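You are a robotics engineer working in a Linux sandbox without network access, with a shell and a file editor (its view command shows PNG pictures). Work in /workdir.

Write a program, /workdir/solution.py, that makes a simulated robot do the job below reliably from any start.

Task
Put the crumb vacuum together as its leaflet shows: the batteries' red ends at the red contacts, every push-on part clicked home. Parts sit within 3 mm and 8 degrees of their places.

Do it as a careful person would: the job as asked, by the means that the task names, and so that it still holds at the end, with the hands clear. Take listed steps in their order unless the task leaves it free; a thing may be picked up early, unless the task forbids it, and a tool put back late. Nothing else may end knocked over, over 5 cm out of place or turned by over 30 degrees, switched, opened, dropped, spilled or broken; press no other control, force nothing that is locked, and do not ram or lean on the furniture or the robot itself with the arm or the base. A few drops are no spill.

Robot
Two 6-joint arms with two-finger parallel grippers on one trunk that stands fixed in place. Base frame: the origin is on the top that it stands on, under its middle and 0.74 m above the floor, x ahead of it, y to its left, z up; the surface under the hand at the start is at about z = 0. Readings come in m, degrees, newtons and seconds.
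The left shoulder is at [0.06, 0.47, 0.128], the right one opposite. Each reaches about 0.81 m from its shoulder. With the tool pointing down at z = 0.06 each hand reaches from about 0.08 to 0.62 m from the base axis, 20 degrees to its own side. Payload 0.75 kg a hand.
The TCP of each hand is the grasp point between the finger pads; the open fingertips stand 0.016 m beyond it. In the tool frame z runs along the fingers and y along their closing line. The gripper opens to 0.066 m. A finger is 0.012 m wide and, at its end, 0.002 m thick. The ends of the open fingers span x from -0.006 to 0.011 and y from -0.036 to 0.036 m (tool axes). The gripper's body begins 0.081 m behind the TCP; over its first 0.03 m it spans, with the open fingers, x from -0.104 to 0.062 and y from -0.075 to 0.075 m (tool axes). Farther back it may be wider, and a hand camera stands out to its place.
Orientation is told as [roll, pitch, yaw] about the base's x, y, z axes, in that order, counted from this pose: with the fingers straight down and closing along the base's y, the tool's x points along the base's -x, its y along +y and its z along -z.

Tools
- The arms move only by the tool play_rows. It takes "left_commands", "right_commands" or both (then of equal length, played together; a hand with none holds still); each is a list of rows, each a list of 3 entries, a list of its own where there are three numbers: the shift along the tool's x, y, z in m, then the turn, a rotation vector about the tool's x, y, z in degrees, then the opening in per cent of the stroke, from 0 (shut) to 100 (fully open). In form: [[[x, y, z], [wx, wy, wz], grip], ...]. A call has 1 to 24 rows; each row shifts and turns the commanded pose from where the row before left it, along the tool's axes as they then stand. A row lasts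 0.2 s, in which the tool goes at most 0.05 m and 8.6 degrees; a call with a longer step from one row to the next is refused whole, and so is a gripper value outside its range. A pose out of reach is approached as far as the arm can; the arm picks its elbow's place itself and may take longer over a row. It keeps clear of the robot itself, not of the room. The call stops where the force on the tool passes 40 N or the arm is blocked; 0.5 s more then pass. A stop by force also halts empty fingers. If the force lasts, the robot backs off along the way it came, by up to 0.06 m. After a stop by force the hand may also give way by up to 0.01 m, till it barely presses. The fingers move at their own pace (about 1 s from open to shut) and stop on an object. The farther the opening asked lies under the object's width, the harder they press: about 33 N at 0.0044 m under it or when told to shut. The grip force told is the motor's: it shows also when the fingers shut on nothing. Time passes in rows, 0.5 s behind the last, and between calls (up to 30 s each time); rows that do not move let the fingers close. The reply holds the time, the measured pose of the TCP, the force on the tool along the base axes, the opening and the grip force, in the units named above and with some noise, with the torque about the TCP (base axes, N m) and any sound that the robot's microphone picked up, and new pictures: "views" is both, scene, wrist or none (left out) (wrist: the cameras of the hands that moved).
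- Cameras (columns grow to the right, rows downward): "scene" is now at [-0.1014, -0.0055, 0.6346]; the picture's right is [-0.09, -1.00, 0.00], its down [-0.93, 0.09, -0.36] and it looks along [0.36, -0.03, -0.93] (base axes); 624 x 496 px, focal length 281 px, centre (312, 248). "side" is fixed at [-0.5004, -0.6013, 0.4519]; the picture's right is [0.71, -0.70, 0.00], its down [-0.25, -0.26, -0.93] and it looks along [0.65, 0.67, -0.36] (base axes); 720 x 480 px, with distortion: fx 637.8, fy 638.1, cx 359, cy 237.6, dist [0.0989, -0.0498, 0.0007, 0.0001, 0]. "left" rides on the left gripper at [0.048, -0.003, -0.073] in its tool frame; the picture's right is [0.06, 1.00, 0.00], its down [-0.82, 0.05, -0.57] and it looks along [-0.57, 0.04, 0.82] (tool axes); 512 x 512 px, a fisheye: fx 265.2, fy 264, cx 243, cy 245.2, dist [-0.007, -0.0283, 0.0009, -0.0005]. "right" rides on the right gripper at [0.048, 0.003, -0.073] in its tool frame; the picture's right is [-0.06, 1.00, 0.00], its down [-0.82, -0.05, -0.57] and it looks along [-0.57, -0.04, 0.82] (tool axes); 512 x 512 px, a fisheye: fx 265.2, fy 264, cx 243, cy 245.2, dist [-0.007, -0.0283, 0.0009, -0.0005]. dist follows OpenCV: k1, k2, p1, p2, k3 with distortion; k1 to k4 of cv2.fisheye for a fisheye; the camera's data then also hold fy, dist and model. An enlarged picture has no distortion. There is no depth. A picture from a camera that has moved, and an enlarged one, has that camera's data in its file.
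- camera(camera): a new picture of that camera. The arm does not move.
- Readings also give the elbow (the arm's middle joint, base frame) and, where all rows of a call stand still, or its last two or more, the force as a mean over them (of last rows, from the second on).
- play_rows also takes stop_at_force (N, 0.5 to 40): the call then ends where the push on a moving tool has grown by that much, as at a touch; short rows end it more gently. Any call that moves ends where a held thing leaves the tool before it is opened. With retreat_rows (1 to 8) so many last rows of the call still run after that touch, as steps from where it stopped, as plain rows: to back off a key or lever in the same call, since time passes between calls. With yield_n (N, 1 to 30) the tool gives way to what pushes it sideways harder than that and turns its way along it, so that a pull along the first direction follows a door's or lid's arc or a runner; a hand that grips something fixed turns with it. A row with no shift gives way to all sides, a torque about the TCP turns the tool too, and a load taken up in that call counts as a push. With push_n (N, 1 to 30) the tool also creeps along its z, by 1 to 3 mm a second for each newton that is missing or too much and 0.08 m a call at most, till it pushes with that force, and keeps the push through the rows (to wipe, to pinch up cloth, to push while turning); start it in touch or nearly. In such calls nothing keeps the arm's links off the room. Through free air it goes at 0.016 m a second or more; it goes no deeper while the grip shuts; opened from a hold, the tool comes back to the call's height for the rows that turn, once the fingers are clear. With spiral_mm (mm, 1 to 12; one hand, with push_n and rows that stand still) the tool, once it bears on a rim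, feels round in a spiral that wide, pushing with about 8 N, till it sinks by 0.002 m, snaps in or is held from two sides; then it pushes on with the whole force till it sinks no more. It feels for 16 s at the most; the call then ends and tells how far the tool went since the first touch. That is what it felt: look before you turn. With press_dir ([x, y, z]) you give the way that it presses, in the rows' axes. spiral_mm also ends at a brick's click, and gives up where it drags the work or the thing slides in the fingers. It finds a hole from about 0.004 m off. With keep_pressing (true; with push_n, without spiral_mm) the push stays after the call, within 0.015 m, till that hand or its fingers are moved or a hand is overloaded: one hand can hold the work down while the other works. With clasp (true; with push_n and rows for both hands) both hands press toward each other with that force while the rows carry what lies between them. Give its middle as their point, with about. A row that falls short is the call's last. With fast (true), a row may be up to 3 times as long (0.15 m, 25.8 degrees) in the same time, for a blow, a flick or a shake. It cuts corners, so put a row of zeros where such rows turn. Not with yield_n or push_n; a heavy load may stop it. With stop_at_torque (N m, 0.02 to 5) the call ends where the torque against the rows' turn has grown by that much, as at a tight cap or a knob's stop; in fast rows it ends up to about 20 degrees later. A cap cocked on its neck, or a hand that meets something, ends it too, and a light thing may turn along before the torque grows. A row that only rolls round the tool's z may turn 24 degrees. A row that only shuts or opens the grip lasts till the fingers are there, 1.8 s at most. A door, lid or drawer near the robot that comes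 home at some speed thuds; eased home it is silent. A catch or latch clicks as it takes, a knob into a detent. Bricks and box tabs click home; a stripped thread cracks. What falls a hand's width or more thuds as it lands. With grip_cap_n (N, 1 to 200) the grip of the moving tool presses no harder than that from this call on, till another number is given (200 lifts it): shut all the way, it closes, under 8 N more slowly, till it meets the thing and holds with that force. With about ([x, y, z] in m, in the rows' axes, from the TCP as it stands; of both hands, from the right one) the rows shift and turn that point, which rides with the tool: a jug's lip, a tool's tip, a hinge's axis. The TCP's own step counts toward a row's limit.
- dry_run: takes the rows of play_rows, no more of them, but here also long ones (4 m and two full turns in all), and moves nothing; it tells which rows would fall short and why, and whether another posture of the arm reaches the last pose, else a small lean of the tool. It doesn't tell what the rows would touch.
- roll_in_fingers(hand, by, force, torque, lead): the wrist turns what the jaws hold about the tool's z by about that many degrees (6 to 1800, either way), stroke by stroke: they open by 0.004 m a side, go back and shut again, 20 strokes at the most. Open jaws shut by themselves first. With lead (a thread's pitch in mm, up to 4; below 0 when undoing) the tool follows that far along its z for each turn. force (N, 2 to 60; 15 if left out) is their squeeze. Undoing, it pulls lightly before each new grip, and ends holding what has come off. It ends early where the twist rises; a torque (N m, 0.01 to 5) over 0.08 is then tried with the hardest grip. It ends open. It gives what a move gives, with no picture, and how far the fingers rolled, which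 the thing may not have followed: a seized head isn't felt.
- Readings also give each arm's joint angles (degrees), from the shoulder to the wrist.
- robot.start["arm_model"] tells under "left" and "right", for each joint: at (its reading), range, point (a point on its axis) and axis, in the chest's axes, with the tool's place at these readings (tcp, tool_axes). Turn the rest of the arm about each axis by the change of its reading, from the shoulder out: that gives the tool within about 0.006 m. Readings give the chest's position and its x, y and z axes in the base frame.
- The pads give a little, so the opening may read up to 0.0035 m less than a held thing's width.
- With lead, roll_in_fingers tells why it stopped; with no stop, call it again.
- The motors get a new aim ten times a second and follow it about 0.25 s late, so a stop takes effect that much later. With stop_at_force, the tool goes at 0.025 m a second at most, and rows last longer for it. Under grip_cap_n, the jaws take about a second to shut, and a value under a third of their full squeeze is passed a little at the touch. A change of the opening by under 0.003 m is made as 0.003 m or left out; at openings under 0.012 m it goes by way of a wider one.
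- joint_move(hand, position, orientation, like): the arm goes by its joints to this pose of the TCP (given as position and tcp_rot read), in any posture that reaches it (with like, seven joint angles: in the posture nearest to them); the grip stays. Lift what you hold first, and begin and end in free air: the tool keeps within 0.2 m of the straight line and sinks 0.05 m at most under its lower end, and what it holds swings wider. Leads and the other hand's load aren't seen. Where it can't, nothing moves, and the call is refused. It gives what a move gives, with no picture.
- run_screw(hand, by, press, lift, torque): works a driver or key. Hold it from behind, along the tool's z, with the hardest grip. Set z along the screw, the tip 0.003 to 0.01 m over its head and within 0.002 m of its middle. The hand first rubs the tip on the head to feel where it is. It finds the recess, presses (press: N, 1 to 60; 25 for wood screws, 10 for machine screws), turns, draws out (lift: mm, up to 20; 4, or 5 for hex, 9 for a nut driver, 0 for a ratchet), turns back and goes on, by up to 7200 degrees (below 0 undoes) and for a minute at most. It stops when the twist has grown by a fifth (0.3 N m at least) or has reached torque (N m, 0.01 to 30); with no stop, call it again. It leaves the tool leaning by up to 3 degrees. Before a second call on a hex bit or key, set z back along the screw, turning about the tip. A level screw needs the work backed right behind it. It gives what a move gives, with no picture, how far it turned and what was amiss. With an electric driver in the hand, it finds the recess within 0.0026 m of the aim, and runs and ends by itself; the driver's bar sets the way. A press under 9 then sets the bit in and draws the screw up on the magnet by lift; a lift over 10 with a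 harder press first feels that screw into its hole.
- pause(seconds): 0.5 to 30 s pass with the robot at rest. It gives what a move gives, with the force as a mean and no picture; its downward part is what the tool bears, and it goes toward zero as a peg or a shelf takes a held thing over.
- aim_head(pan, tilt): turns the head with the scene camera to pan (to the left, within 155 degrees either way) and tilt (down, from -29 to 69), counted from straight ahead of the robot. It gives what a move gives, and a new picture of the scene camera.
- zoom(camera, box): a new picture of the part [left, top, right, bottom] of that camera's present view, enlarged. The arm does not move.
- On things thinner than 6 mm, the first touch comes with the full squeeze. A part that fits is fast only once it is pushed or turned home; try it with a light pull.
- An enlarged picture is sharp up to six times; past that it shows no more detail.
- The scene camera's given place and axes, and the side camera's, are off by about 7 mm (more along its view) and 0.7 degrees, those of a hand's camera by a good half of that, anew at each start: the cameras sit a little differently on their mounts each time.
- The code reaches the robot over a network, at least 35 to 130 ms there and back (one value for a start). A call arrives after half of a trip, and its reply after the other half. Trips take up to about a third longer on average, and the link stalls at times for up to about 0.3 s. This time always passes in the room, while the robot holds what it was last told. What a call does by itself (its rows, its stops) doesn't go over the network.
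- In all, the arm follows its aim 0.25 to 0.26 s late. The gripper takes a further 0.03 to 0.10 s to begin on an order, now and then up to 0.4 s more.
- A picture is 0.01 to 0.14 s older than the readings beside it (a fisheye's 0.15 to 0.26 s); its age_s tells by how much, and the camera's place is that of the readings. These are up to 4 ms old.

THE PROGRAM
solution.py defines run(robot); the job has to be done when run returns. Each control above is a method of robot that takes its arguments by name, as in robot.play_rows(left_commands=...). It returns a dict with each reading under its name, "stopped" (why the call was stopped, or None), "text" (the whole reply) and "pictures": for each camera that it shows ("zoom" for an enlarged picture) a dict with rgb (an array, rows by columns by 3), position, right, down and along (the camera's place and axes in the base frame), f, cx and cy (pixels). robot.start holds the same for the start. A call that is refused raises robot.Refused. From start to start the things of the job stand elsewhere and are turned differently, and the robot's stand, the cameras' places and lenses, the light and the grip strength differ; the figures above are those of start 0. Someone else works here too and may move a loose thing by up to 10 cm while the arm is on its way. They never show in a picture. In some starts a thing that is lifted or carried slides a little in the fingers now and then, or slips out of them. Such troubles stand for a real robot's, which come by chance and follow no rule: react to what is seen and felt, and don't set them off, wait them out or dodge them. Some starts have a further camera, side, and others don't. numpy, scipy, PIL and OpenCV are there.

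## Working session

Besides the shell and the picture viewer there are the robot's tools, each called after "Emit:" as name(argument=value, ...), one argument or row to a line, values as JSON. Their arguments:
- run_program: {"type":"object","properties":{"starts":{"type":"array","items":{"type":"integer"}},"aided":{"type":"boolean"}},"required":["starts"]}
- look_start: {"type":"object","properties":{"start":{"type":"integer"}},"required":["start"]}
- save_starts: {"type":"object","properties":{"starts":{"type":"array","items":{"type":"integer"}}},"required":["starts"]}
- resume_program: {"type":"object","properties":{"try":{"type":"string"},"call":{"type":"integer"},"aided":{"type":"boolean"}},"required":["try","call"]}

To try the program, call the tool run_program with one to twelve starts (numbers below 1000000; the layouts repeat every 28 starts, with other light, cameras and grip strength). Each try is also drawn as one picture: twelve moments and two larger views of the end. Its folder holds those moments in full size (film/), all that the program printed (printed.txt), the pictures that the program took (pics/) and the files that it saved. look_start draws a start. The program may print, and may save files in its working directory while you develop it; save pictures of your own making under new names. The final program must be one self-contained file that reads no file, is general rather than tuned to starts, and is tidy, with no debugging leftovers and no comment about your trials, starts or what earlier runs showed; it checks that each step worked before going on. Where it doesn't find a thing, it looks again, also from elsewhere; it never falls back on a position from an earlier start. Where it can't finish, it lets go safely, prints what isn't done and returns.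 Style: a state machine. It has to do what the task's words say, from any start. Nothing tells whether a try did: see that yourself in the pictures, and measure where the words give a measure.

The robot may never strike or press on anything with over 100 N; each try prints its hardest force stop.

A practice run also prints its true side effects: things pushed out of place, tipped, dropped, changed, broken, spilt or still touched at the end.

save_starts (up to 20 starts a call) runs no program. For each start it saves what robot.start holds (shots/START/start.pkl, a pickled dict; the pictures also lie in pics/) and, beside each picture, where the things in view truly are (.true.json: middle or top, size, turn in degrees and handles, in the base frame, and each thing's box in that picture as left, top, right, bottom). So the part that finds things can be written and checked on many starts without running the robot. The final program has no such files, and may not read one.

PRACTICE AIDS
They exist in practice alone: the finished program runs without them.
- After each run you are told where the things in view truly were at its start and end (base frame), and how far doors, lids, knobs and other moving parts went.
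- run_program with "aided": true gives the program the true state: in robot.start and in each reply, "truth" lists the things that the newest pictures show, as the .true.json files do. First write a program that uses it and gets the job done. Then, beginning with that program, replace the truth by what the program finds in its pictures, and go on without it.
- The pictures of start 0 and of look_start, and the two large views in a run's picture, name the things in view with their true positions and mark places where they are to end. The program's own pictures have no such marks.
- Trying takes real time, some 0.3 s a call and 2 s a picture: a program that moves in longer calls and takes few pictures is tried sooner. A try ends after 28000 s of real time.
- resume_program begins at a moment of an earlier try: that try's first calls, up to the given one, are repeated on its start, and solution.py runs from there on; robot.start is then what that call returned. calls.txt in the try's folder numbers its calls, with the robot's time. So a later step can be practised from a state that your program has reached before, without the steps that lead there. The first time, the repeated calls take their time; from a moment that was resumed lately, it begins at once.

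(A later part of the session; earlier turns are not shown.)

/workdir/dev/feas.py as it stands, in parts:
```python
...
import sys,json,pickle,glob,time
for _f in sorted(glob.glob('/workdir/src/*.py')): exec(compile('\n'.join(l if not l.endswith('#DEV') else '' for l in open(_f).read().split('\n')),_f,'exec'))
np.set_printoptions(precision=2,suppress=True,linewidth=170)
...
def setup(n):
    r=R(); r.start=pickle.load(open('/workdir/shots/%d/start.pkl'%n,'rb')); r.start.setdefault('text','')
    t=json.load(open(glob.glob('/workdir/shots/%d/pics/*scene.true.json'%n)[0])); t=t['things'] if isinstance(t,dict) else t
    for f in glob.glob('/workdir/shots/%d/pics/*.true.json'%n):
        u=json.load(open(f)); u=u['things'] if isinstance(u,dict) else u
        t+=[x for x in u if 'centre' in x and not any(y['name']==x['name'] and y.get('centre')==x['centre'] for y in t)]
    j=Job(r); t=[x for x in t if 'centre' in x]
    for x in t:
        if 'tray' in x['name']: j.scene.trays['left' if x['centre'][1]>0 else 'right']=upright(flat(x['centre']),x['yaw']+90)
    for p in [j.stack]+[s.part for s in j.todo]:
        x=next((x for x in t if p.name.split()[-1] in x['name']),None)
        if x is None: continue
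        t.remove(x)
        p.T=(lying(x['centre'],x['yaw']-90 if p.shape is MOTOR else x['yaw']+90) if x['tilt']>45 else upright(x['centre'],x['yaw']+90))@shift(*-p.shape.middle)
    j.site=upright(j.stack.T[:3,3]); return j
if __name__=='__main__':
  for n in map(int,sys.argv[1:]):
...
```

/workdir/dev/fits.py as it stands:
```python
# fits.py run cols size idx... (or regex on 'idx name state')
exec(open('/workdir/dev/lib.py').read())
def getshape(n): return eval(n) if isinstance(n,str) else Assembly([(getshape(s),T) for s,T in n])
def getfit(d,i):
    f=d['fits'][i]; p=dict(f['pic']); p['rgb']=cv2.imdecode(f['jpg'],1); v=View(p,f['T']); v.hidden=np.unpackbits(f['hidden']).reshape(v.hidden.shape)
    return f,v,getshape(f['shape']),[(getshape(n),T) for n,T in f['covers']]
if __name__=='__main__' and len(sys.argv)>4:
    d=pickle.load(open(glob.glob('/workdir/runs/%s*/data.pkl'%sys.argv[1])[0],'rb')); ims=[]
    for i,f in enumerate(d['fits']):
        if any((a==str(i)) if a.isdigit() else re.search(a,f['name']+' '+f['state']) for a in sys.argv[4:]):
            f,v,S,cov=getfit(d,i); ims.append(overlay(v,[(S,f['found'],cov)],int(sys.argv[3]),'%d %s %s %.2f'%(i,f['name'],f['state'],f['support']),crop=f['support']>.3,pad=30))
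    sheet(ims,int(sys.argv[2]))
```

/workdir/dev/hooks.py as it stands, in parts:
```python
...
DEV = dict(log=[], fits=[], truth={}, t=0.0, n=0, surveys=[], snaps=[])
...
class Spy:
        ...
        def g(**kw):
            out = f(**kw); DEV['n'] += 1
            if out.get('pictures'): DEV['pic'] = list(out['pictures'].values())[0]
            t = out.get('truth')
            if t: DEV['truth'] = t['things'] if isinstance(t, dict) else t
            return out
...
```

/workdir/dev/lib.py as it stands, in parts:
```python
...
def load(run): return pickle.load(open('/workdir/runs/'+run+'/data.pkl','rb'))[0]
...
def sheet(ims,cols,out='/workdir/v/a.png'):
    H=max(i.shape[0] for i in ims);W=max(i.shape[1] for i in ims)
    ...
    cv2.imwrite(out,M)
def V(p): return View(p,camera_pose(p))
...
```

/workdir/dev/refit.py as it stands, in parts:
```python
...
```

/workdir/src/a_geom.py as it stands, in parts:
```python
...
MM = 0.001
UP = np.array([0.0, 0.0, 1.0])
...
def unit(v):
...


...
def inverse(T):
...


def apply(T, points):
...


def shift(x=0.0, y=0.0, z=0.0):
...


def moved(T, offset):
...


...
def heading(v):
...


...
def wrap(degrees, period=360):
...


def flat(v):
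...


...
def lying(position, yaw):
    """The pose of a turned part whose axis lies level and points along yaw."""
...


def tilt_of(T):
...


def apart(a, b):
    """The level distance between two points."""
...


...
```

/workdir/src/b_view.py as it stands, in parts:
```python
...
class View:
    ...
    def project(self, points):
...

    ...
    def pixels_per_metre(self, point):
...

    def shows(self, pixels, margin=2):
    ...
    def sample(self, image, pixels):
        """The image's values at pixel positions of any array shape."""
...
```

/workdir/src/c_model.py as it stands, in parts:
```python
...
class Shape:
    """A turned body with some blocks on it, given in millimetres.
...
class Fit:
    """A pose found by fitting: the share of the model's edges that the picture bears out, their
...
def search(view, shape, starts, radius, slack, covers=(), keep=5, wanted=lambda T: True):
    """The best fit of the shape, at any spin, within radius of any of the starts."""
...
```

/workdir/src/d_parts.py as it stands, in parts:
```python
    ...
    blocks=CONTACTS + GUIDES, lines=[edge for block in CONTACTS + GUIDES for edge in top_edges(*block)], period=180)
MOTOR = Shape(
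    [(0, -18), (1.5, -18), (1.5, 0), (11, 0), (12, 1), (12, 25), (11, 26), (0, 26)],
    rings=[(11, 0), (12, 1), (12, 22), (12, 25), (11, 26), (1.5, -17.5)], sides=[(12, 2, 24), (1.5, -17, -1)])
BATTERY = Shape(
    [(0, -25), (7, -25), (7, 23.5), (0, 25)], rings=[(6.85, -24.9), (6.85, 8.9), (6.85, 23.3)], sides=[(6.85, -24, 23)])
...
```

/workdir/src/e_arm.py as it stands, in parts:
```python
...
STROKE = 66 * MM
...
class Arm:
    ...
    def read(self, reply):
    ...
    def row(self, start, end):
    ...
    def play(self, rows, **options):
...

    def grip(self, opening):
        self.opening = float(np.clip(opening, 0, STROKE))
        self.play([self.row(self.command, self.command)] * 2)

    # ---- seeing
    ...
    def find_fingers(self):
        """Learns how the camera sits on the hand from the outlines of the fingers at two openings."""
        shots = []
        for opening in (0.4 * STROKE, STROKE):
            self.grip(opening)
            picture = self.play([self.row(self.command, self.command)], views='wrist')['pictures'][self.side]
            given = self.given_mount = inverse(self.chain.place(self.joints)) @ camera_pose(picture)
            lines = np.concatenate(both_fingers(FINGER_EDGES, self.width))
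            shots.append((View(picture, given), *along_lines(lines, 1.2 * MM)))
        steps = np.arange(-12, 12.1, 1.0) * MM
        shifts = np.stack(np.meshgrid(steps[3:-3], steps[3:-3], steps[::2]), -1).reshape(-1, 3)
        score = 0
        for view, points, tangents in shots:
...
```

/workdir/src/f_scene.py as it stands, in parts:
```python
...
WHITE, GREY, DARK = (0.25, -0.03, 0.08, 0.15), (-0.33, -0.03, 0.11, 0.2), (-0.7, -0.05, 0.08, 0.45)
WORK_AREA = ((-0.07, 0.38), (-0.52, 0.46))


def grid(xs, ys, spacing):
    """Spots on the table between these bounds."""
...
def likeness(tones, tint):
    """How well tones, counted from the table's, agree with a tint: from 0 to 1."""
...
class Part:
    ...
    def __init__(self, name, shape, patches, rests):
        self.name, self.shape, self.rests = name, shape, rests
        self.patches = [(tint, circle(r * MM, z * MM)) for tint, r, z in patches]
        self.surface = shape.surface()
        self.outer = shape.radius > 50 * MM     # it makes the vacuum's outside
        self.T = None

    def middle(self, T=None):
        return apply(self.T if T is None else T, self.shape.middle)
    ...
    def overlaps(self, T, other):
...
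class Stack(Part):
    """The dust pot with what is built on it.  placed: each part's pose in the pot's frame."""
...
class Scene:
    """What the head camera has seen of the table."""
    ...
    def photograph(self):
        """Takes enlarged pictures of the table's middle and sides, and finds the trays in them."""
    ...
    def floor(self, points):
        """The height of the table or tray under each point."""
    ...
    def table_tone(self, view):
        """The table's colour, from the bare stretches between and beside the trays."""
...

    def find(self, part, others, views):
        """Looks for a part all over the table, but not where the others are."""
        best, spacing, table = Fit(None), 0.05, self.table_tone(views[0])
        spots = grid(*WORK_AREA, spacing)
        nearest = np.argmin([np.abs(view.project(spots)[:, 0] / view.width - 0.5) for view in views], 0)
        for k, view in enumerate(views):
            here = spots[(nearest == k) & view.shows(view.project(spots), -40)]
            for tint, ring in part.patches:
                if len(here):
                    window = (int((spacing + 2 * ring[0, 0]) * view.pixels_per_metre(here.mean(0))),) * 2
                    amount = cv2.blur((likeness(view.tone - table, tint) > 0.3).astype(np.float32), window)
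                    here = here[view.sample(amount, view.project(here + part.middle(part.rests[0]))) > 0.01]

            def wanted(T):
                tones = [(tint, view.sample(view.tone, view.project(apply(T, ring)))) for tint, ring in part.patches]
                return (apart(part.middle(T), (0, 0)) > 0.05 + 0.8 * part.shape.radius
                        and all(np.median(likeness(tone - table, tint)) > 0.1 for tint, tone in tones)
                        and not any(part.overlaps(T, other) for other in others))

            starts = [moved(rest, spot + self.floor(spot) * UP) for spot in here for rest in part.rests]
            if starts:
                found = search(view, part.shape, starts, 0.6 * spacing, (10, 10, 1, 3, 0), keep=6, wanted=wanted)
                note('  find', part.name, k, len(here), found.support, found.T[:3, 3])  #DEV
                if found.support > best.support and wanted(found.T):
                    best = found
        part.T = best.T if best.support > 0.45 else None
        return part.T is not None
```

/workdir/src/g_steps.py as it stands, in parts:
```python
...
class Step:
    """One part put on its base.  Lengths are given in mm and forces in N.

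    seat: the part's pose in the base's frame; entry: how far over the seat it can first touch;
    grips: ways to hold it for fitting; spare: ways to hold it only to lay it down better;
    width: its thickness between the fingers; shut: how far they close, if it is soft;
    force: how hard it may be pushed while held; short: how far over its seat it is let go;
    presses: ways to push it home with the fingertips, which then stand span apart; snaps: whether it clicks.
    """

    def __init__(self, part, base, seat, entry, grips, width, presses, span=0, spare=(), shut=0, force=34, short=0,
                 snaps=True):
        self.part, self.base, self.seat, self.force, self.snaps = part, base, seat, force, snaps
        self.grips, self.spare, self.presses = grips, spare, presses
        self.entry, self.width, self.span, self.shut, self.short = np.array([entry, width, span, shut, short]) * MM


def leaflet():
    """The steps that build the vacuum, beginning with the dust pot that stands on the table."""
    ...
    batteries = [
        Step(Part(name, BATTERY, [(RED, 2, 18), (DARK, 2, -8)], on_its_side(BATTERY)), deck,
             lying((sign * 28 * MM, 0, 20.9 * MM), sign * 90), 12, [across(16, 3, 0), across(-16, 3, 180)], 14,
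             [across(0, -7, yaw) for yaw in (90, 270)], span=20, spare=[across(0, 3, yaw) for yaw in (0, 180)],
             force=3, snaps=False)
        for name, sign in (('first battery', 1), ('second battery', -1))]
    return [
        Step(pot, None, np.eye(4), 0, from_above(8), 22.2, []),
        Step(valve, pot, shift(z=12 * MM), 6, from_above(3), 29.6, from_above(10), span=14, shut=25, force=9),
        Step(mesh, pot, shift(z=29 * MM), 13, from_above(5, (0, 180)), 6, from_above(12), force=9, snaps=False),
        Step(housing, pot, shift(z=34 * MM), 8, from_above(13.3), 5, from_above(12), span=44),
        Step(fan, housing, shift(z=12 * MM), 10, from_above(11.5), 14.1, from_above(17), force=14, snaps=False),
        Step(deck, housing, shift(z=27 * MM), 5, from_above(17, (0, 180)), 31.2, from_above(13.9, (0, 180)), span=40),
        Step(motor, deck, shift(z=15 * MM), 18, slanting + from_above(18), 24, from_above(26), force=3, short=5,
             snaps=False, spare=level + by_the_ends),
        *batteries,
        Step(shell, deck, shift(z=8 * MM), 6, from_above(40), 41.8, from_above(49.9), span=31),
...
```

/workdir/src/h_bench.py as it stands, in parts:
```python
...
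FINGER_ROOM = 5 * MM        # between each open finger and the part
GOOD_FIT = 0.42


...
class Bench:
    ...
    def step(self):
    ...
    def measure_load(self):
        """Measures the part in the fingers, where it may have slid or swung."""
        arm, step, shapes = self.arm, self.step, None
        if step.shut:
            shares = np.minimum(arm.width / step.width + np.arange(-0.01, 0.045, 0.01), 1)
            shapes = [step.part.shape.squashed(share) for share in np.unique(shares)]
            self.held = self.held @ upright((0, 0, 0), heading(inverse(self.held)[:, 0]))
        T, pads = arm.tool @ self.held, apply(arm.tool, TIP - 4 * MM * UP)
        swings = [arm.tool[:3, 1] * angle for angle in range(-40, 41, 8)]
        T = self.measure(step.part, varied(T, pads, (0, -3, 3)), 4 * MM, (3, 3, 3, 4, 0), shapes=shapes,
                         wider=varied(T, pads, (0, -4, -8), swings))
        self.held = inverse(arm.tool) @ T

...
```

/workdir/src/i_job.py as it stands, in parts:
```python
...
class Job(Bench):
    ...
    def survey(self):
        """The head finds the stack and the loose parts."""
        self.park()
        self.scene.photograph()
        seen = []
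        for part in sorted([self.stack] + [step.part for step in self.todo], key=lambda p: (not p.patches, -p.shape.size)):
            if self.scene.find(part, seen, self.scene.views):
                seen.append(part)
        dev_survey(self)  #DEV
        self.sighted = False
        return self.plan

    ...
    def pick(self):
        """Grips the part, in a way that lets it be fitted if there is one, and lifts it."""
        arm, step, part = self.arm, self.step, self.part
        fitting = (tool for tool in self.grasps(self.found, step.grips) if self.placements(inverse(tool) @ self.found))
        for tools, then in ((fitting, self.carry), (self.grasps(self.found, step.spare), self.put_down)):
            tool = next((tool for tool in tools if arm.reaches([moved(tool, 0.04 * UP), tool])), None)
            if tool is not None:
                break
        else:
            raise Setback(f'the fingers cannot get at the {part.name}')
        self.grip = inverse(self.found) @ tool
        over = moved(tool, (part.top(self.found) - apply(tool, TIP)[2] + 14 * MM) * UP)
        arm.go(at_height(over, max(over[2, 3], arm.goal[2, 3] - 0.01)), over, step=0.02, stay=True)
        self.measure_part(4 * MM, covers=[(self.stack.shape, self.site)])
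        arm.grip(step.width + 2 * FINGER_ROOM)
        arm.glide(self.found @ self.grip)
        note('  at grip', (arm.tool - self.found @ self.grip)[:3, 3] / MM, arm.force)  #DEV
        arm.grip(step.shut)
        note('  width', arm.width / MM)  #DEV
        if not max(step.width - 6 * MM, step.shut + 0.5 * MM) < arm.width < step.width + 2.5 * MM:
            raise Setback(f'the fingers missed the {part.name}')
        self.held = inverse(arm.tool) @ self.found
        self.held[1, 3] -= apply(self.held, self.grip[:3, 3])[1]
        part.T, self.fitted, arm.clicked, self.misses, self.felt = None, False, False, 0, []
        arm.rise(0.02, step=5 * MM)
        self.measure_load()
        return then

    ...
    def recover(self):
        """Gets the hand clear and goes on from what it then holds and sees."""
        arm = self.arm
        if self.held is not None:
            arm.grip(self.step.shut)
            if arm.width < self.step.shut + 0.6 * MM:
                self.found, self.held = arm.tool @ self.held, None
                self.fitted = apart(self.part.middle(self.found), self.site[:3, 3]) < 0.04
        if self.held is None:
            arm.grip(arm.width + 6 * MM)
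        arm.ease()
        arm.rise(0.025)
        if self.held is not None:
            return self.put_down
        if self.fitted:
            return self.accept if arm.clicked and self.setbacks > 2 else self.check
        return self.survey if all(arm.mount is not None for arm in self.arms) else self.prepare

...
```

View /workdir/v/a.png

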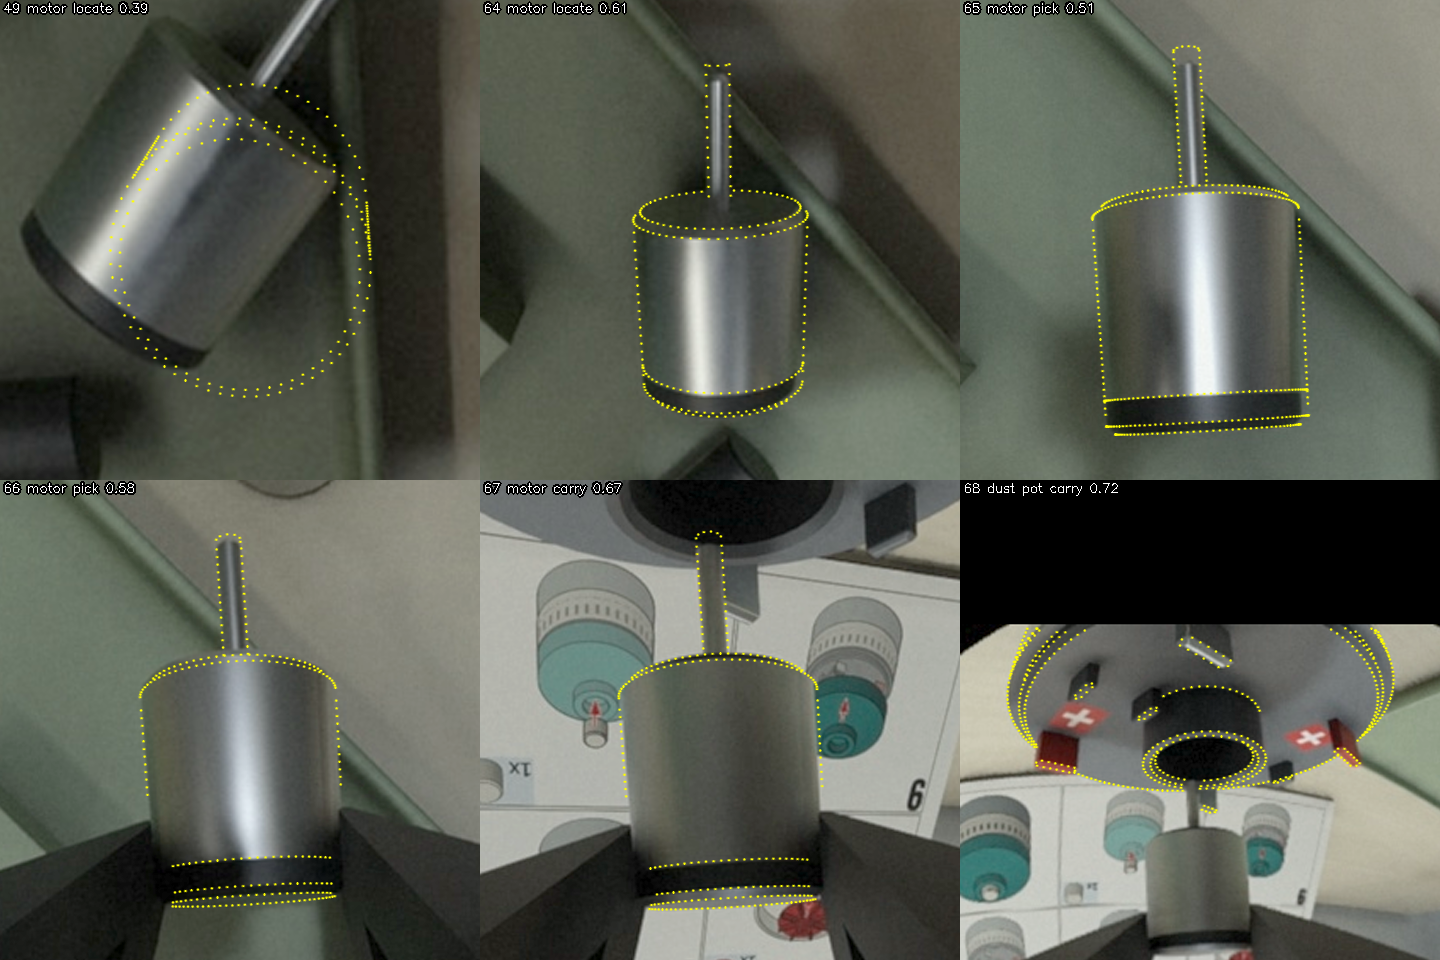

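```bash
cd /workdir && cat > dev/mot.py <<'E'
exec(open('/workdir/dev/fits.py').read().split("if __name__")[0])
ims=[]
for r in ('027','032_start3'):
  d=pickle.load(open(glob.glob('/workdir/runs/%s*/data.pkl'%r)[0],'rb'))
  for i,f in enumerate(d['fits']):
    if f['name']!='motor' or f['support']<.45 or tilt_of(f['found'])<45: continue
    f,v,S,cov=getfit(d,i); T=f['found']; zt=f['truth']['centre'][2]
    c=apply(T,S.middle); s=c-v.eye; T2=moved(T,s*((zt-v.eye[2])/s[2]-1)); T2=lying(apply(T2,S.middle),heading(T2[:,2]))@shift(*-S.middle)
    print(r,i,f['state'],'dz %.1f'%((c[2]-zt)/MM),'sup %.2f'%f['support'],f['truth']['size'])
    # unwrap: rows z along the axis, columns: silhouette-plane offset
    eye=apply(inverse(T2),v.eye); side=unit(np.cross(UP,flat(eye))); zs=np.arange(-22,30,0.1)*MM; ys=np.arange(-15,15,0.1)*MM
    up=unit(flat(eye)); 
    body=(zs>-0.5*MM)[:,None]*np.sqrt(np.maximum((11.6*MM)**2-ys**2,0))[None]
    P=zs[:,None,None]*UP+ys[None,:,None]*side+body[...,None]*up*(zs>4*MM)[:,None,None]
    im=v.sample(v.colour,v.project(apply(T2,P))).clip(0,255); im=(255*(im/255)**.7).astype(np.uint8)[...,::-1].copy()
    for y in (-12,-11,11,12): cv2.line(im,(int((y+15)*10),0),(int((y+15)*10),12),(0,255,255))
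    for y in (-12,-11,11,12): cv2.line(im,(int((y+15)*10),330),(int((y+15)*10),345),(0,255,255))
    for z in (-18,0,22,25,26): cv2.line(im,(0,(z+22)*10),(14,(z+22)*10),(0,255,255)); cv2.line(im,(145,(z+22)*10),(155,(z+22)*10),(0,255,255))
    ims.append(im)
sheet(ims,6)
E
python3 dev/mot.py
```

```text
027 47 locate dz 2.8 sup 0.50 [0.024, 0.024, 0.044]
027 48 pick dz 5.1 sup 0.54 [0.024, 0.024, 0.044]
027 49 pick dz 0.1 sup 0.65 [0.024, 0.024, 0.044]
032_start3 64 locate dz 5.4 sup 0.61 [0.024, 0.024, 0.044]
032_start3 65 pick dz 5.4 sup 0.51 [0.024, 0.024, 0.044]
032_start3 66 pick dz 2.1 sup 0.58 [0.024, 0.024, 0.044]
```

View /workdir/v/a.png

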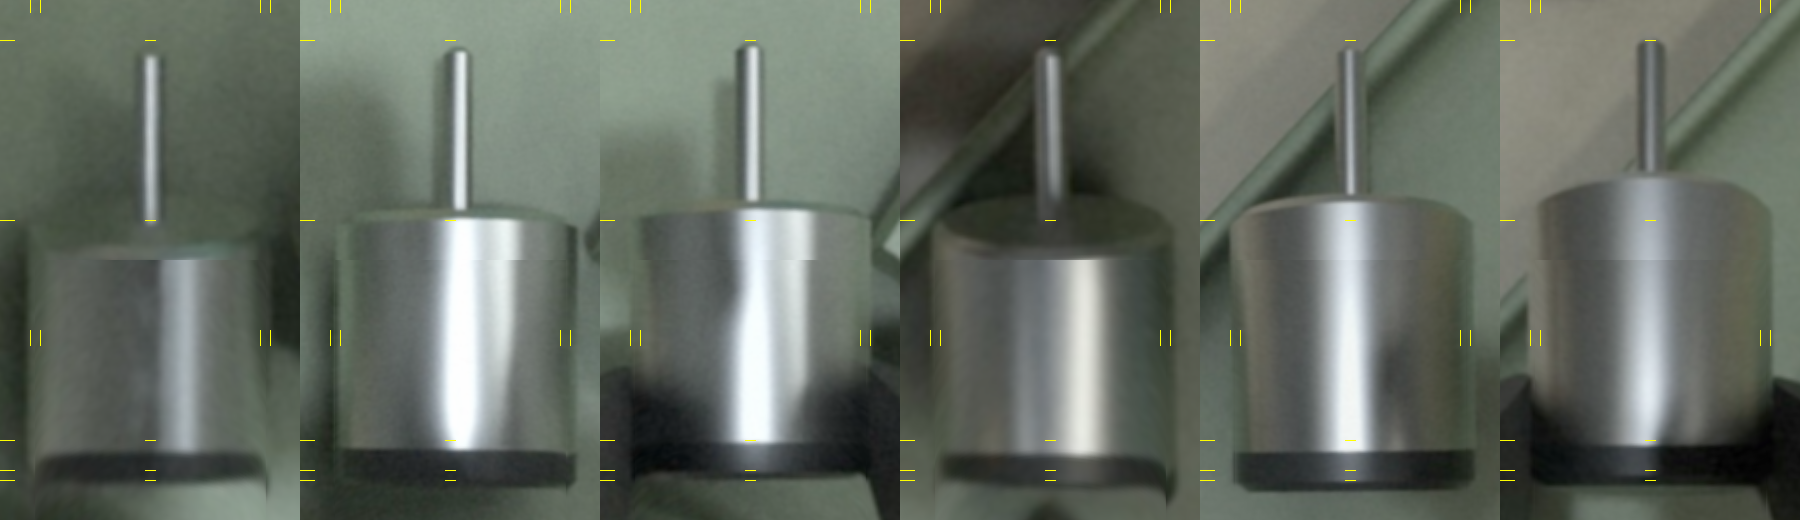

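```bash
cd /workdir && grep -l "grip_cap_n" runs/*/printed.txt runs/*/log.txt runs/*/solution.py 2>/dev/null; for r in 011 012 013 014 015 016; do echo "--- $r"; ls runs/${r}_start1 | tr '\n' ' '; echo; grep -h -E "width|left|push|Setback|stopped|cap" runs/${r}_start1/printed.txt runs/${r}_start1/log.txt 2>/dev/null | cut -c1-260 | head -8; done
```

```text
runs/015_start1/printed.txt
runs/014_start1/solution.py
runs/015_start1/solution.py
runs/016_start1/solution.py
--- 011
calls.txt data.pkl film film.png pics printed.txt solution.py 
left mount [1.94 4.88 0.29] [-0.4   0.32  0.05]
left 0 sup 0.72 [195.42  -8.03  -1.13] tilt 0.8 -> [191.55 -10.78  -0.  ] [ 0.1  -0.11 -0.06  0.7  -0.2   0.  ] track [ 0.35  0.78 -6.47]
left -55 sup 0.75 [191.06 -11.42  -0.  ] tilt 0.1 -> [191.12 -11.11  -0.01] [ 0.02 -0.13 -0.02  0.8  -0.23  0.98] track [-0.31  0.34 -8.79]
left 50 sup 0.75 [190.89  -9.77   0.18] tilt 0.1 -> [191.02 -10.31   0.12] [-0.   -0.09 -0.08  0.79 -0.22  2.67] track [-0.79 -0.7  -5.56]
left 0 sup 0.68 [191.45 -10.07  -0.23] tilt 0.4 -> [191.45 -11.09  -0.01] [-0.01  0.04 -0.31  0.8  -0.15  3.41] track [ 1.42  0.87 -6.04]
--- 012
calls.txt data.pkl film film.png log.txt pics printed.txt solution.py 
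    raise Setback(f'the fingers missed the {part.name}')
<run_path>.Setback: the fingers missed the inlet valve
tray left 0.582 [ 0.17  0.24 -0.  ] -2.718
  find push button 0 12 0.407 [ 0.39 -0.05 -0.  ] 0.5
  find push button 1 14 0.0 [0.2 0.2 0. ] 0.318
  find push button 2 5 0.619 [ 0.   -0.24 -0.  ] 0.885
  head push button [   0.83 -239.3    10.  ]
  width 19.1 [-0.45  1.89 -1.94]
--- 013
calls.txt data.pkl film film.png log.txt pics printed.txt solution.py 
    raise Setback(reply['stopped'] or f'the {self.side} hand fell short')
<run_path>.Setback: stopped in row 2 (left hand): the held thing left the tool; the commanded pose is now the measured one
tray left 0.581 [ 0.17  0.24 -0.  ] -2.715
  find push button 0 12 0.408 [ 0.39 -0.05 -0.  ] 0.501
  find push button 1 14 0.0 [0.2 0.2 0. ] 0.318
  find push button 2 5 0.62 [ 0.   -0.24 -0.  ] 0.885
  head push button [   0.83 -239.3    10.  ]
  TEXT 73.0 left joints allow a turn about the tool's z of: [160.0, -180.0] | stopped in row 2 (left hand): the held thing left the tool; the commanded pose is now the measured one
--- 014
calls.txt data.pkl film film.png log.txt pics printed.txt solution.py 
    raise Setback(f'the fingers missed the {part.name}')
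<run_path>.Setback: the fingers missed the inlet valve
tray left 0.581 [ 0.17  0.24 -0.  ] -2.717
  find push button 0 12 0.408 [ 0.39 -0.05 -0.  ] 0.501
  find push button 1 14 0.0 [0.2 0.2 0. ] 0.318
  find push button 2 5 0.62 [ 0.   -0.24 -0.  ] 0.885
  head push button [   0.84 -239.3     9.99]
  width 24.4 [-0.12  1.56 -0.65]
--- 015
calls.txt film film.png pics printed.txt solution.py 
0 {'grip_cap_n': 2} w 27.5 f 2.2 None 71.9
0 {'grip_cap_n': 4} w 26.7 f 2.3 None 75.0
0 {'grip_cap_n': 8} w 25.2 f 5.5 None 76.0
0 {'grip_cap_n': 16} w 21.5 f 13.5 None 77.0
0 {'grip_cap_n': 200} w 19.4 f 26.4 None 78.0
27 {} w 27.0 f 1.7 stopped in row 2 (left hand): the held thing left the tool; the commanded pose is now the measured one 80.8
--- 016
calls.txt data.pkl film film.png log.txt pics printed.txt solution.py 
    raise Setback(f'the fingers missed the {part.name}')
<run_path>.Setback: the fingers missed the inlet valve
  width 24.1 [ 0.36 -1.86  0.49]
    raise Setback(f'the fingers missed the {part.name}')
<run_path>.Setback: the fingers missed the inlet valve
```

```bash
cd /workdir && grep -n -E "grip_cap_n|squeeze|shut" runs/014_start1/solution.py runs/016_start1/solution.py runs/013_start1/solution.py| grep -v '^\S*\s*#' | cut -c1-220 | head -30; grep -n -E "def grip" -A8 runs/016_start1/solution.py; tail -22 runs/015_start1/solution.py | cut -c1-200; cat runs/015_start1/printed.txt | cut -c1-200
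```

```text
runs/014_start1/solution.py:730:    def grip(self, opening, squeeze=200):
runs/014_start1/solution.py:732:        self.play([self.row(self.command, self.command)] * 2, grip_cap_n=squeeze)
runs/014_start1/solution.py:944:    (point in its frame, opening), or None if it only lies in place; squeeze: the hardest grip on it in N."""
runs/014_start1/solution.py:946:    def __init__(self, part, side, base, seat, entry, grips, width, press, squeeze=200):
runs/014_start1/solution.py:948:        self.entry, self.width, self.squeeze = entry * MM, width * MM, squeeze
runs/014_start1/solution.py:969:        Step(valve, 'left', pot, shift(z=11 * MM), 7, from_above(3), 29.6, ((0, 0, 10), 20), squeeze=6),
runs/014_start1/solution.py:1200:        arm.grip(0, step.squeeze)
runs/016_start1/solution.py:745:    def grip(self, opening, squeeze=FULL_SQUEEZE):
runs/016_start1/solution.py:747:        self.play([self.row(self.command, self.command)] * 2, grip_cap_n=squeeze)
runs/016_start1/solution.py:959:    (point in its frame, opening), or None if it only lies in place; squeeze: the hardest grip on it in N."""
runs/016_start1/solution.py:961:    def __init__(self, part, side, base, seat, entry, grips, width, press, squeeze=FULL_SQUEEZE):
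runs/016_start1/solution.py:963:        self.entry, self.width, self.squeeze = entry * MM, width * MM, squeeze
runs/016_start1/solution.py:984:        Step(valve, 'left', pot, shift(z=11 * MM), 7, from_above(3), 29.6, ((0, 0, 10), 20), squeeze=3),
runs/016_start1/solution.py:1096:        if step.squeeze < FULL_SQUEEZE:
runs/016_start1/solution.py:1221:        arm.grip(0, step.squeeze)
runs/013_start1/solution.py:944:    (point in its frame, opening), or None if it only lies in place; shut: how far the fingers close on it."""
runs/013_start1/solution.py:946:    def __init__(self, part, side, base, seat, entry, grips, width, press, shut=0):
runs/013_start1/solution.py:948:        self.entry, self.width, self.shut = entry * MM, width * MM, shut * MM
runs/013_start1/solution.py:969:        Step(valve, 'left', pot, shift(z=11 * MM), 7, from_above(3), 29.6, ((0, 0, 10), 20), shut=26.5),
runs/013_start1/solution.py:1200:        arm.grip(step.shut)
745:    def grip(self, opening, squeeze=FULL_SQUEEZE):
746-        self.opening = float(np.clip(opening, 0, STROKE))
747-        self.play([self.row(self.command, self.command)] * 2, grip_cap_n=squeeze)
748-
749-    # ---- seeing
750-
751-    def look(self, point=None, radius=1.0):
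752-        """A picture from the hand's camera, enlarged round the point if that gains detail."""
753-        picture = None
def run(robot):
    Z=[0,0,0]
    def go(g,n=2,**k):
        r=robot.play_rows(left_commands=[[Z,Z,g/.66]]*n,**k); print(g,k,'w %.1f f %.1f'%(r['left_gripper_width']*1000,r['left_gripper_force']),r['stopped'],r['time'])
        robot.zoom(camera='left',box=[160,100,330,270]); return r
    go(39.6); go(0,grip_cap_n=2); go(0,5); go(0,grip_cap_n=4); go(0,grip_cap_n=8); go(0,grip_cap_n=16); go(0,grip_cap_n=200); go(39.6); go(27); go(24); go(39.6)
39.6 {} w 40.0 f 0.0 None 70.1
0 {'grip_cap_n': 2} w 27.5 f 2.2 None 71.9
0 {} w 27.5 f 1.9 None 73.5
0 {'grip_cap_n': 4} w 26.7 f 2.3 None 75.0
0 {'grip_cap_n': 8} w 25.2 f 5.5 None 76.0
0 {'grip_cap_n': 16} w 21.5 f 13.5 None 77.0
0 {'grip_cap_n': 200} w 19.4 f 26.4 None 78.0
39.6 {} w 39.4 f 0.0 None 79.4
27 {} w 27.0 f 1.7 stopped in row 2 (left hand): the held thing left the tool; the commanded pose is now the measured one 80.8
24 {} w 24.6 f 5.1 None 82.0
39.6 {} w 39.7 f 0.0 None 83.2
```

```bash
cd /workdir && cat > dev/sub.py <<'E'
def sub(f,a,b):
    s=open('/workdir/src/'+f).read(); assert s.count(a)==1,(f,a,s.count(a)); open('/workdir/src/'+f,'w').write(s.replace(a,b))
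def between(f,a,b,new):
    s=open('/workdir/src/'+f).read(); assert s.count(a)==1,(f,a,s.count(a)); i=s.index(a); j=s.index(b,i+len(a)) if b else len(s); open('/workdir/src/'+f,'w').write(s[:i]+new+s[j:])
E
python3 - <<'E'
exec(open('/workdir/dev/sub.py').read())
# valve: capped grip
sub('e_arm.py',"""    def grip(self, opening):
        self.opening = float(np.clip(opening, 0, STROKE))
        self.play([self.row(self.command, self.command)] * 2)
""","""    def open(self, opening):
        self.opening = float(np.clip(opening, 0, STROKE))
        self.play([self.row(self.command, self.command)] * 2)

    def shut(self, gently=False):
        \"\"\"Shuts the fingers.  On a soft thing they first only touch it, and then squeeze a little.\"\"\"
        self.opening = 0
        for squeeze in (2, 7) if gently else (200,):
            self.play([self.row(self.command, self.command)] * 2, grip_cap_n=squeeze)
""")
import re,glob
for f in glob.glob('/workdir/src/*.py'):
    s=open(f).read(); s=s.replace('arm.grip(step.shut)','arm.shut(step.soft)').replace('arm.grip(self.step.shut)','arm.shut(self.step.soft)').replace('arm.grip(','arm.open(').replace('self.grip(opening)','self.open(opening)'); open(f,'w').write(s)
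sub('g_steps.py',"shut: how far they close, if it is soft;","soft: whether it gives in a grip;")
sub('g_steps.py',"spare=(), shut=0, force=34, short=0,\n                 snaps=True):","spare=(), force=34, short=0,\n                 snaps=True, soft=False):")
sub('g_steps.py',"self.part, self.base, self.seat, self.force, self.snaps = part, base, seat, force, snaps","self.part, self.base, self.seat, self.force, self.snaps, self.soft = part, base, seat, force, snaps, soft")
sub('g_steps.py',"self.entry, self.width, self.span, self.shut, self.short = np.array([entry, width, span, shut, short]) * MM","self.entry, self.width, self.span, self.short = np.array([entry, width, span, short]) * MM")
sub('g_steps.py',"span=14, shut=25, force=9)","span=14, force=9, soft=True)")
sub('h_bench.py',"if step.shut:","if step.soft:")
sub('i_job.py',"if not max(step.width - 6 * MM, step.shut + 0.5 * MM) < arm.width < step.width + 2.5 * MM:","if not step.width / 2 < arm.width < step.width + 2.5 * MM:")
sub('i_job.py',"if arm.width < self.step.shut + 0.6 * MM:","if arm.width < self.step.width / 2:")
# motor model
between('d_parts.py',"MOTOR = Shape(","BATTERY = ","""MOTOR = Shape(
    [(0, -18), (1.4, -18), (1.4, 0), (11.3, 0), (12, 0.7), (12, 25.6), (11.6, 26), (0, 26)],
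    rings=[(11.9, 0.6), (12, 22.5), (11.9, 25.8), (1.3, -17.7)], sides=[(12, 2, 25), (1.3, -17, -1)])
""")
# survey
between('f_scene.py',"    def find(self, part, others, views):",None,'''    def find(self, part, views, others, spots):
        """The best fit of a part at any of the spots, but not where the others are or a hand has looked in vain."""
        best, table = Fit(None), self.table_tone(views[0])
        nearest = np.argmin([np.abs(view.project(spots)[:, 0] / view.width - 0.5) for view in views], 0)
        for k, view in enumerate(views):
            here = spots[(nearest == k) & view.shows(view.project(spots), -40)]
            for tint, ring in part.patches:
                if len(here):
                    window = (int((SPACING + 2 * ring[0, 0]) * view.pixels_per_metre(here.mean(0))),) * 2
                    amount = cv2.blur((likeness(view.tone - table, tint) > 0.3).astype(np.float32), window)
                    here = here[view.sample(amount, view.project(here + part.middle(part.rests[0]))) > 0.01]

            def wanted(T):
                tones = [(tint, view.sample(view.tone, view.project(apply(T, ring)))) for tint, ring in part.patches]
                return (apart(part.middle(T), (0, 0)) > 0.05 + 0.8 * part.shape.radius
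                        and all(np.median(likeness(tone - table, tint)) > 0.1 for tint, tone in tones)
                        and all(apart(part.middle(T), spot) > 12 * MM for spot in part.not_at)
                        and not any(part.overlaps(T, other) for other in others))

            starts = [moved(rest, spot + self.floor(spot) * UP) for spot in here for rest in part.rests]
            if starts:
                found = search(view, part.shape, starts, 0.6 * SPACING, (10, 10, 1, 3, 0), keep=6, wanted=wanted)
                note('  find', part.name, k, len(here), found.support, found.T[:3, 3])  #DEV
                if found.support > best.support and wanted(found.T):
                    best = found
        return best

    def find_all(self, parts):
        """Gives each part its place, or None.  Where two claim one spot the surer and larger one keeps it."""
        spots, placed = grid(*WORK_AREA, SPACING), []
        fits = {part: self.find(part, self.views, placed, spots) for part in parts}
        while fits:
            part = max(fits, key=lambda part: fits[part].support + 5 * part.shape.radius)
            found = fits.pop(part)
            if found.support < GOOD_FIT:
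                part.T = None
            elif any(part.overlaps(found.T, other) for other in placed):
                fits[part] = self.find(part, self.views, placed, spots)
            else:
                part.T = found.T
                placed.append(part)
                note('  placed', part.name, found.support)  #DEV


''')
sub('f_scene.py',"WORK_AREA = ((-0.07, 0.38), (-0.52, 0.46))\n","WORK_AREA = ((-0.07, 0.38), (-0.52, 0.46))\nSPACING = 0.05              # of the spots round which a part is sought\nGOOD_FIT = 0.42\n")
sub('h_bench.py',"GOOD_FIT = 0.42\n","")
sub('f_scene.py',"        self.T = None\n\n    def middle","        self.T, self.not_at = None, []\n\n    def middle")
sub('f_scene.py',"""T is where the head has it.\"\"\"""","""T is where the head has it;
    not_at lists spots where a hand has looked for it in vain.\"\"\"""")
between('i_job.py',"        seen = []\n","        dev_survey","        self.scene.find_all([self.stack] + [step.part for step in self.todo])\n")
E
cat > dev/surv.py <<'E'
# surv.py [-v] [-p regex] runs...: the head's search on saved surveys against the truth at the start
exec(open('/workdir/dev/lib.py').read()); exec(open('/workdir/src/g_steps.py').read()); import json
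args=sys.argv[1:]; verbose='-v' in args; args=[a for a in args if a!='-v']; only=None
if '-p' in args: only=args.pop(args.index('-p')+1); args.remove('-p')
SUP={}
def note(*a):
    if a[0]=='  placed': SUP[a[1]]=a[2]
    if verbose: print(*[np.round(x,3) if isinstance(x,(float,np.floating,np.ndarray)) else x for x in a])
def truths(n):
    t=[]
    for f in sorted(glob.glob('/workdir/shots/%d/pics/*.true.json'%(n%28))):
        u=json.load(open(f)); u=u['things'] if isinstance(u,dict) else u
        t+=[x for x in u if 'centre' in x and not any(y['name']==x['name'] and y['centre']==x['centre'] for y in t)]
    return t
def scene_of(d,k=0):
    class R: start=d['start']
    sc=Scene(R); pics=[dict(p,rgb=cv2.imdecode(p['jpg'],1)) for p in d['surveys'][k]]; it=iter(pics); sc.zoom=lambda *a:V(next(it)); sc.photograph(); return sc
if __name__=='__main__':
  for a in args:
    for run in sorted(glob.glob('/workdir/runs/%s*'%a)):
        d=pickle.load(open(run+'/data.pkl','rb'))
        if not d.get('surveys') or d['snaps'][0]['state']!='prepare': continue
        t0=time.time(); sc=scene_of(d); first,*todo=leaflet(); parts=[Stack({first.part:first.seat})]+[s.part for s in todo]; SUP.clear(); t=truths(int(run.split('start')[-1]))
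        sc.find_all(parts); out=[]
        for p in parts:
            if p.T is None: out.append('%s NONE'%p.name[-7:]); continue
            x=min((x for x in t if p.name.split()[-1] in x['name']),key=lambda x:apart(x['centre'],p.middle()),default=None)
            e=apart(x['centre'],p.middle())/MM if x else -1; bad=e>22 or (x and (x['tilt']>45)!=(tilt_of(p.T)>45))
            if x and p.shape is MOTOR and x['tilt']>45 and not bad: bad=abs(wrap(heading(p.T[:,2])-x['yaw']+90))>15
            out.append('%s%s%.2f'%(p.name.split()[-1][:3],' BAD(%.0f,t%.0f) '%(e,tilt_of(p.T)) if bad else '',SUP[p.name]))
        print(run.split('/')[-1],' '.join(out),'%.0fs'%(time.time()-t0),flush=True)
E
python3 dev/surv.py 032 027; python3 dev/refit.py 032_start3 '^motor (pick|carry|locate)' '(10,10,3,3,0)' | tail -4;  python3 dev/refit.py 027 '^motor' '(10,10,3,3,0)'
```

```text
032_start0 pot0.79 val0.73 fil0.93 hou0.75 whe0.86 dec0.78 mot0.60 bat0.86 bat0.80 she0.85 but0.65 32s
032_start11 pot BAD(24,t1) 0.73 val BAD(23,t0) 0.77 fil BAD(26,t2) 0.87 hou BAD(30,t1) 0.57 whe BAD(28,t2) 0.76 dec0.75 mot BAD(23,t90) 0.80 bat0.75 bat0.68 she BAD(22,t1) 0.85 but0.66 21s
032_start13 pot0.68 val0.76 fil0.94 hou0.72 whe0.82 dec0.83 mot0.83 bat0.74 bat0.70 she0.89 but0.67 25s
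032_start3 pot0.68 val0.70 fil0.86 hou0.59 whe0.78 dec0.65 mot BAD(14,t90) 0.72 bat0.88 bat0.84 she0.57 but0.60 25s
027_start1 pot0.65 val0.76 fil0.91 hou0.63 whe0.81 dec0.71 mot0.78 bat0.77 bat0.73 she0.86 but0.62 27s
66 motor pick old 0.58 [  59.3 -231.8   40.1] new 0.63 [  59.  -232.2   39.5] tilt 90.3 [  57. -232.   38.]
67 motor carry old 0.67 [224.5  -4.3 118.2] new 0.64 [226.2  -3.4 117.6] tilt 1.1 [224.  -2. 117.]
69 motor carry old 0.65 [224.4  -2.5 117.4] new 0.63 [226.1  -1.3 116.8] tilt 1.6 [223.   0. 116.]
71 motor carry old 0.67 [223.5  -2.2 117. ] new 0.66 [225.3  -1.2 116.3] tilt 1.0 [223.   0. 116.]
47 motor locate old 0.50 [  82.1 -277.8   18.8] new 0.59 [  81.5 -277.3   17. ] tilt 90.3 [  77. -274.   16.]
48 motor pick old 0.54 [  80.5 -278.2   21.1] new 0.59 [  81.  -277.6   16.8] tilt 90.7 [  77. -274.   16.]
49 motor pick old 0.65 [  79.9 -277.3   37.1] new 0.60 [  80.  -277.5   37.9] tilt 89.0 [  76. -274.   37.]
50 motor carry old 0.60 [193.3 -15.6 115.3] new 0.67 [194.4 -14.9 114.7] tilt 0.7 [189. -12. 117.]
53 motor check old 0.56 [193.3 -13.7  80.9] new 0.54 [193.1 -13.9  77.7] tilt 4.2 [189. -11.  80.]
55 motor check old 0.69 [193.5 -13.5  80.6] new 0.60 [193.4 -13.5  80.3] tilt 0.5 [189. -11.  80.]
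57 motor check old 0.72 [193.4 -13.8  80.6] new 0.63 [193.3 -13.9  80.1] tilt 0.5 [189. -11.  80.]
59 motor check old 0.70 [193.3 -13.9  80.4] new 0.65 [193.3 -13.9  79.8] tilt 0.5 [189. -11.  80.]
61 motor check old 0.58 [194.2 -14.6  81. ] new 0.60 [194.1 -14.5  81.1] tilt 1.0 [189. -11.  80.]
63 motor check old 0.72 [193.  -13.1  81.2] new 0.51 [193.8 -12.3  77.1] tilt 1.7 [189. -11.  80.]
65 motor check old 0.71 [193.5 -13.8  80.7] new 0.64 [193.5 -14.1  80.5] tilt 0.6 [189. -11.  80.]
67 motor check old 0.60 [194.2 -14.2  81.2] new 0.61 [194.1 -14.1  80.9] tilt 0.5 [189. -11.  80.]
69 motor check old 0.72 [193.2 -13.2  81.2] new 0.54 [193.9 -11.2  75.5] tilt 3.9 [189. -11.  80.]
71 motor check old 0.71 [193.3 -14.2  80.8] new 0.62 [193.3 -14.1  80.2] tilt 0.4 [189. -11.  80.]
73 motor check old 0.58 [194.2 -14.7  81. ] new 0.60 [194.1 -14.5  80.9] tilt 0.9 [189. -11.  80.]
75 motor check old 0.72 [193.1 -12.8  81. ] new 0.67 [193.2 -12.8  81.4] tilt 1.6 [189. -11.  80.]
```

```bash
cd /workdir && cat > dev/mot2.py <<'E'
exec(open('/workdir/dev/fits.py').read().split("if __name__")[0])
OUT=[(0, -18), (1.4, -18), (1.4, 0), (11.3, 0), (12, 0.7), (12, 25.3), (11, 26), (0, 26)]
VAR={'a':[(11.9, 0.6), (12, 22.5), (11.9, 25.4),(11,26), (1.3, -17.7)],'b':[(11.9, 0.6), (12, 22.5), (11.9, 25.7),(11,26), (1.3, -17.7)],'c':[(11.2,0),(12, 0.8), (12, 22.5), (12, 25.5),(11.3,26), (1.3, -17.7)],'d':[(12, 0.8), (12, 22.8), (12, 25.8),(11.2,26), (1.3, -17.7)]}
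for r in ('027','032_start3'):
  d=pickle.load(open(glob.glob('/workdir/runs/%s*/data.pkl'%r)[0],'rb'))
  for i,f in enumerate(d['fits']):
    if f['name']!='motor' or f['support']<.45 or (r=='027' and i>63): continue
    f,v,S,cov=getfit(d,i); out=[]
    for k,rings in VAR.items():
        S=Shape(OUT,rings,[(12, 2, 25), (1.3, -17, -1)]); g=search(v,S,[moved(f['guess'],z*MM*UP) for z in (0,-3,3)],0.008,(10,10,3,3,0),cov)
        out.append('%s %.2f %s t%.0f'%(k,g.support,((apply(g.T,S.middle)-f['truth']['centre'])/MM).round(1),tilt_of(g.T)))
    print(r[:3],i,f['state'][:5],' | '.join(out))
E
python3 dev/mot2.py
```

```text
027 47 locat a 0.66 [ 4.5 -3.3  1.1] t90 | b 0.64 [ 4.5 -3.3  1. ] t90 | c 0.54 [ 4.6 -3.4  1.3] t90 | d 0.65 [ 4.6 -3.4  0.8] t90
027 48 pick a 0.57 [ 4.  -3.6  1. ] t90 | b 0.55 [ 4.  -3.6  0.8] t91 | c 0.55 [ 3.8 -4.1  3.2] t90 | d 0.59 [ 4.1 -3.8  0.4] t90
027 49 pick a 0.64 [ 4.1 -3.5  0.4] t90 | b 0.58 [ 3.9 -3.5  1.3] t89 | c 0.57 [ 4.1 -3.6  1. ] t89 | d 0.71 [ 4.4 -3.6 -0.4] t90
027 50 carry a 0.65 [ 4.4 -3.6 -2.1] t1 | b 0.68 [ 5.2 -3.  -2.3] t1 | c 0.60 [ 4.3 -3.8 -2.3] t1 | d 0.75 [ 5.1 -3.1 -2.3] t1
027 53 check a 0.68 [ 4.1 -2.9  0.7] t0 | b 0.40 [ 2.  -8.   6.3] t2 | c 0.56 [ 4.2 -2.7 -1.1] t2 | d 0.42 [ 2.  -7.8  5.6] t1
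027 55 check a 0.67 [ 4.4 -2.6  0.7] t0 | b 0.64 [ 4.4 -2.6  0.5] t0 | c 0.60 [ 4.5 -2.5 -1.2] t2 | d 0.63 [ 4.4 -2.5 -1.1] t1
027 57 check a 0.71 [ 4.3 -3.   0.8] t0 | b 0.67 [ 4.3 -3.   0.5] t0 | c 0.60 [ 4.3 -2.9 -1. ] t2 | d 0.65 [ 4.3 -3.  -0.9] t2
027 59 check a 0.70 [ 4.3 -3.1  0.5] t0 | b 0.67 [ 4.3 -3.2  0.3] t1 | c 0.60 [ 4.3 -3.1 -1. ] t2 | d 0.65 [ 4.3 -3.1 -1.1] t2
027 61 check a 0.57 [ 5.2 -3.7  0.9] t1 | b 0.55 [ 5.2 -3.8  0.6] t1 | c 0.48 [ 5.2 -3.7 -0.3] t2 | d 0.53 [ 5.3 -3.9 -0.1] t2
027 63 check a 0.72 [ 3.9 -2.1  1.2] t1 | b 0.67 [ 3.8 -2.2  0.9] t1 | c 0.44 [ 4.9 -1.2 -2.3] t1 | d 0.47 [ 3.5 -4.   2.7] t5
032 64 locat a 0.77 [ 2.5 -0.5  0.7] t89 | b 0.75 [ 2.5 -0.5  0.9] t88 | c 0.67 [ 1.6 -1.3  3. ] t90 | d 0.75 [ 2.5 -0.5  0.2] t88
032 65 pick a 0.60 [ 3.  -0.7  2.5] t89 | b 0.48 [1.6 0.9 7.8] t90 | c 0.57 [ 3.  -0.7  3.2] t89 | d 0.45 [1.6 0.9 8.3] t91
032 66 pick a 0.64 [2.3 0.1 2.1] t89 | b 0.59 [2.2 0.1 2. ] t89 | c 0.57 [2.2 0.  2.4] t89 | d 0.62 [ 2.1 -0.1  1.5] t88
032 67 carry a 0.67 [ 2.1 -1.5  1. ] t0 | b 0.58 [ 1.3 -2.   1.2] t1 | c 0.65 [ 1.5 -1.9  1. ] t0 | d 0.64 [ 2.7 -1.1  0.7] t2
032 69 carry a 0.65 [ 3.1 -1.3  1.1] t1 | b 0.55 [ 2.3 -1.7  1.3] t1 | c 0.65 [ 2.8 -1.5  1.1] t1 | d 0.58 [ 2.3 -1.6  1. ] t1
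032 71 carry a 0.63 [ 0.8 -2.2  0.9] t1 | b 0.58 [ 0.5 -2.4  1. ] t1 | c 0.65 [ 1.6 -1.7  0.8] t1 | d 0.59 [ 0.8 -2.2  1. ] t0
032 74 check a 0.66 [ 4.2 -2.3  2.1] t2 | b 0.65 [ 4.2 -2.3  1.9] t2 | c 0.46 [ 4.4  0.9 -2.5] t2 | d 0.46 [ 4.3  1.1 -2.3] t3
```

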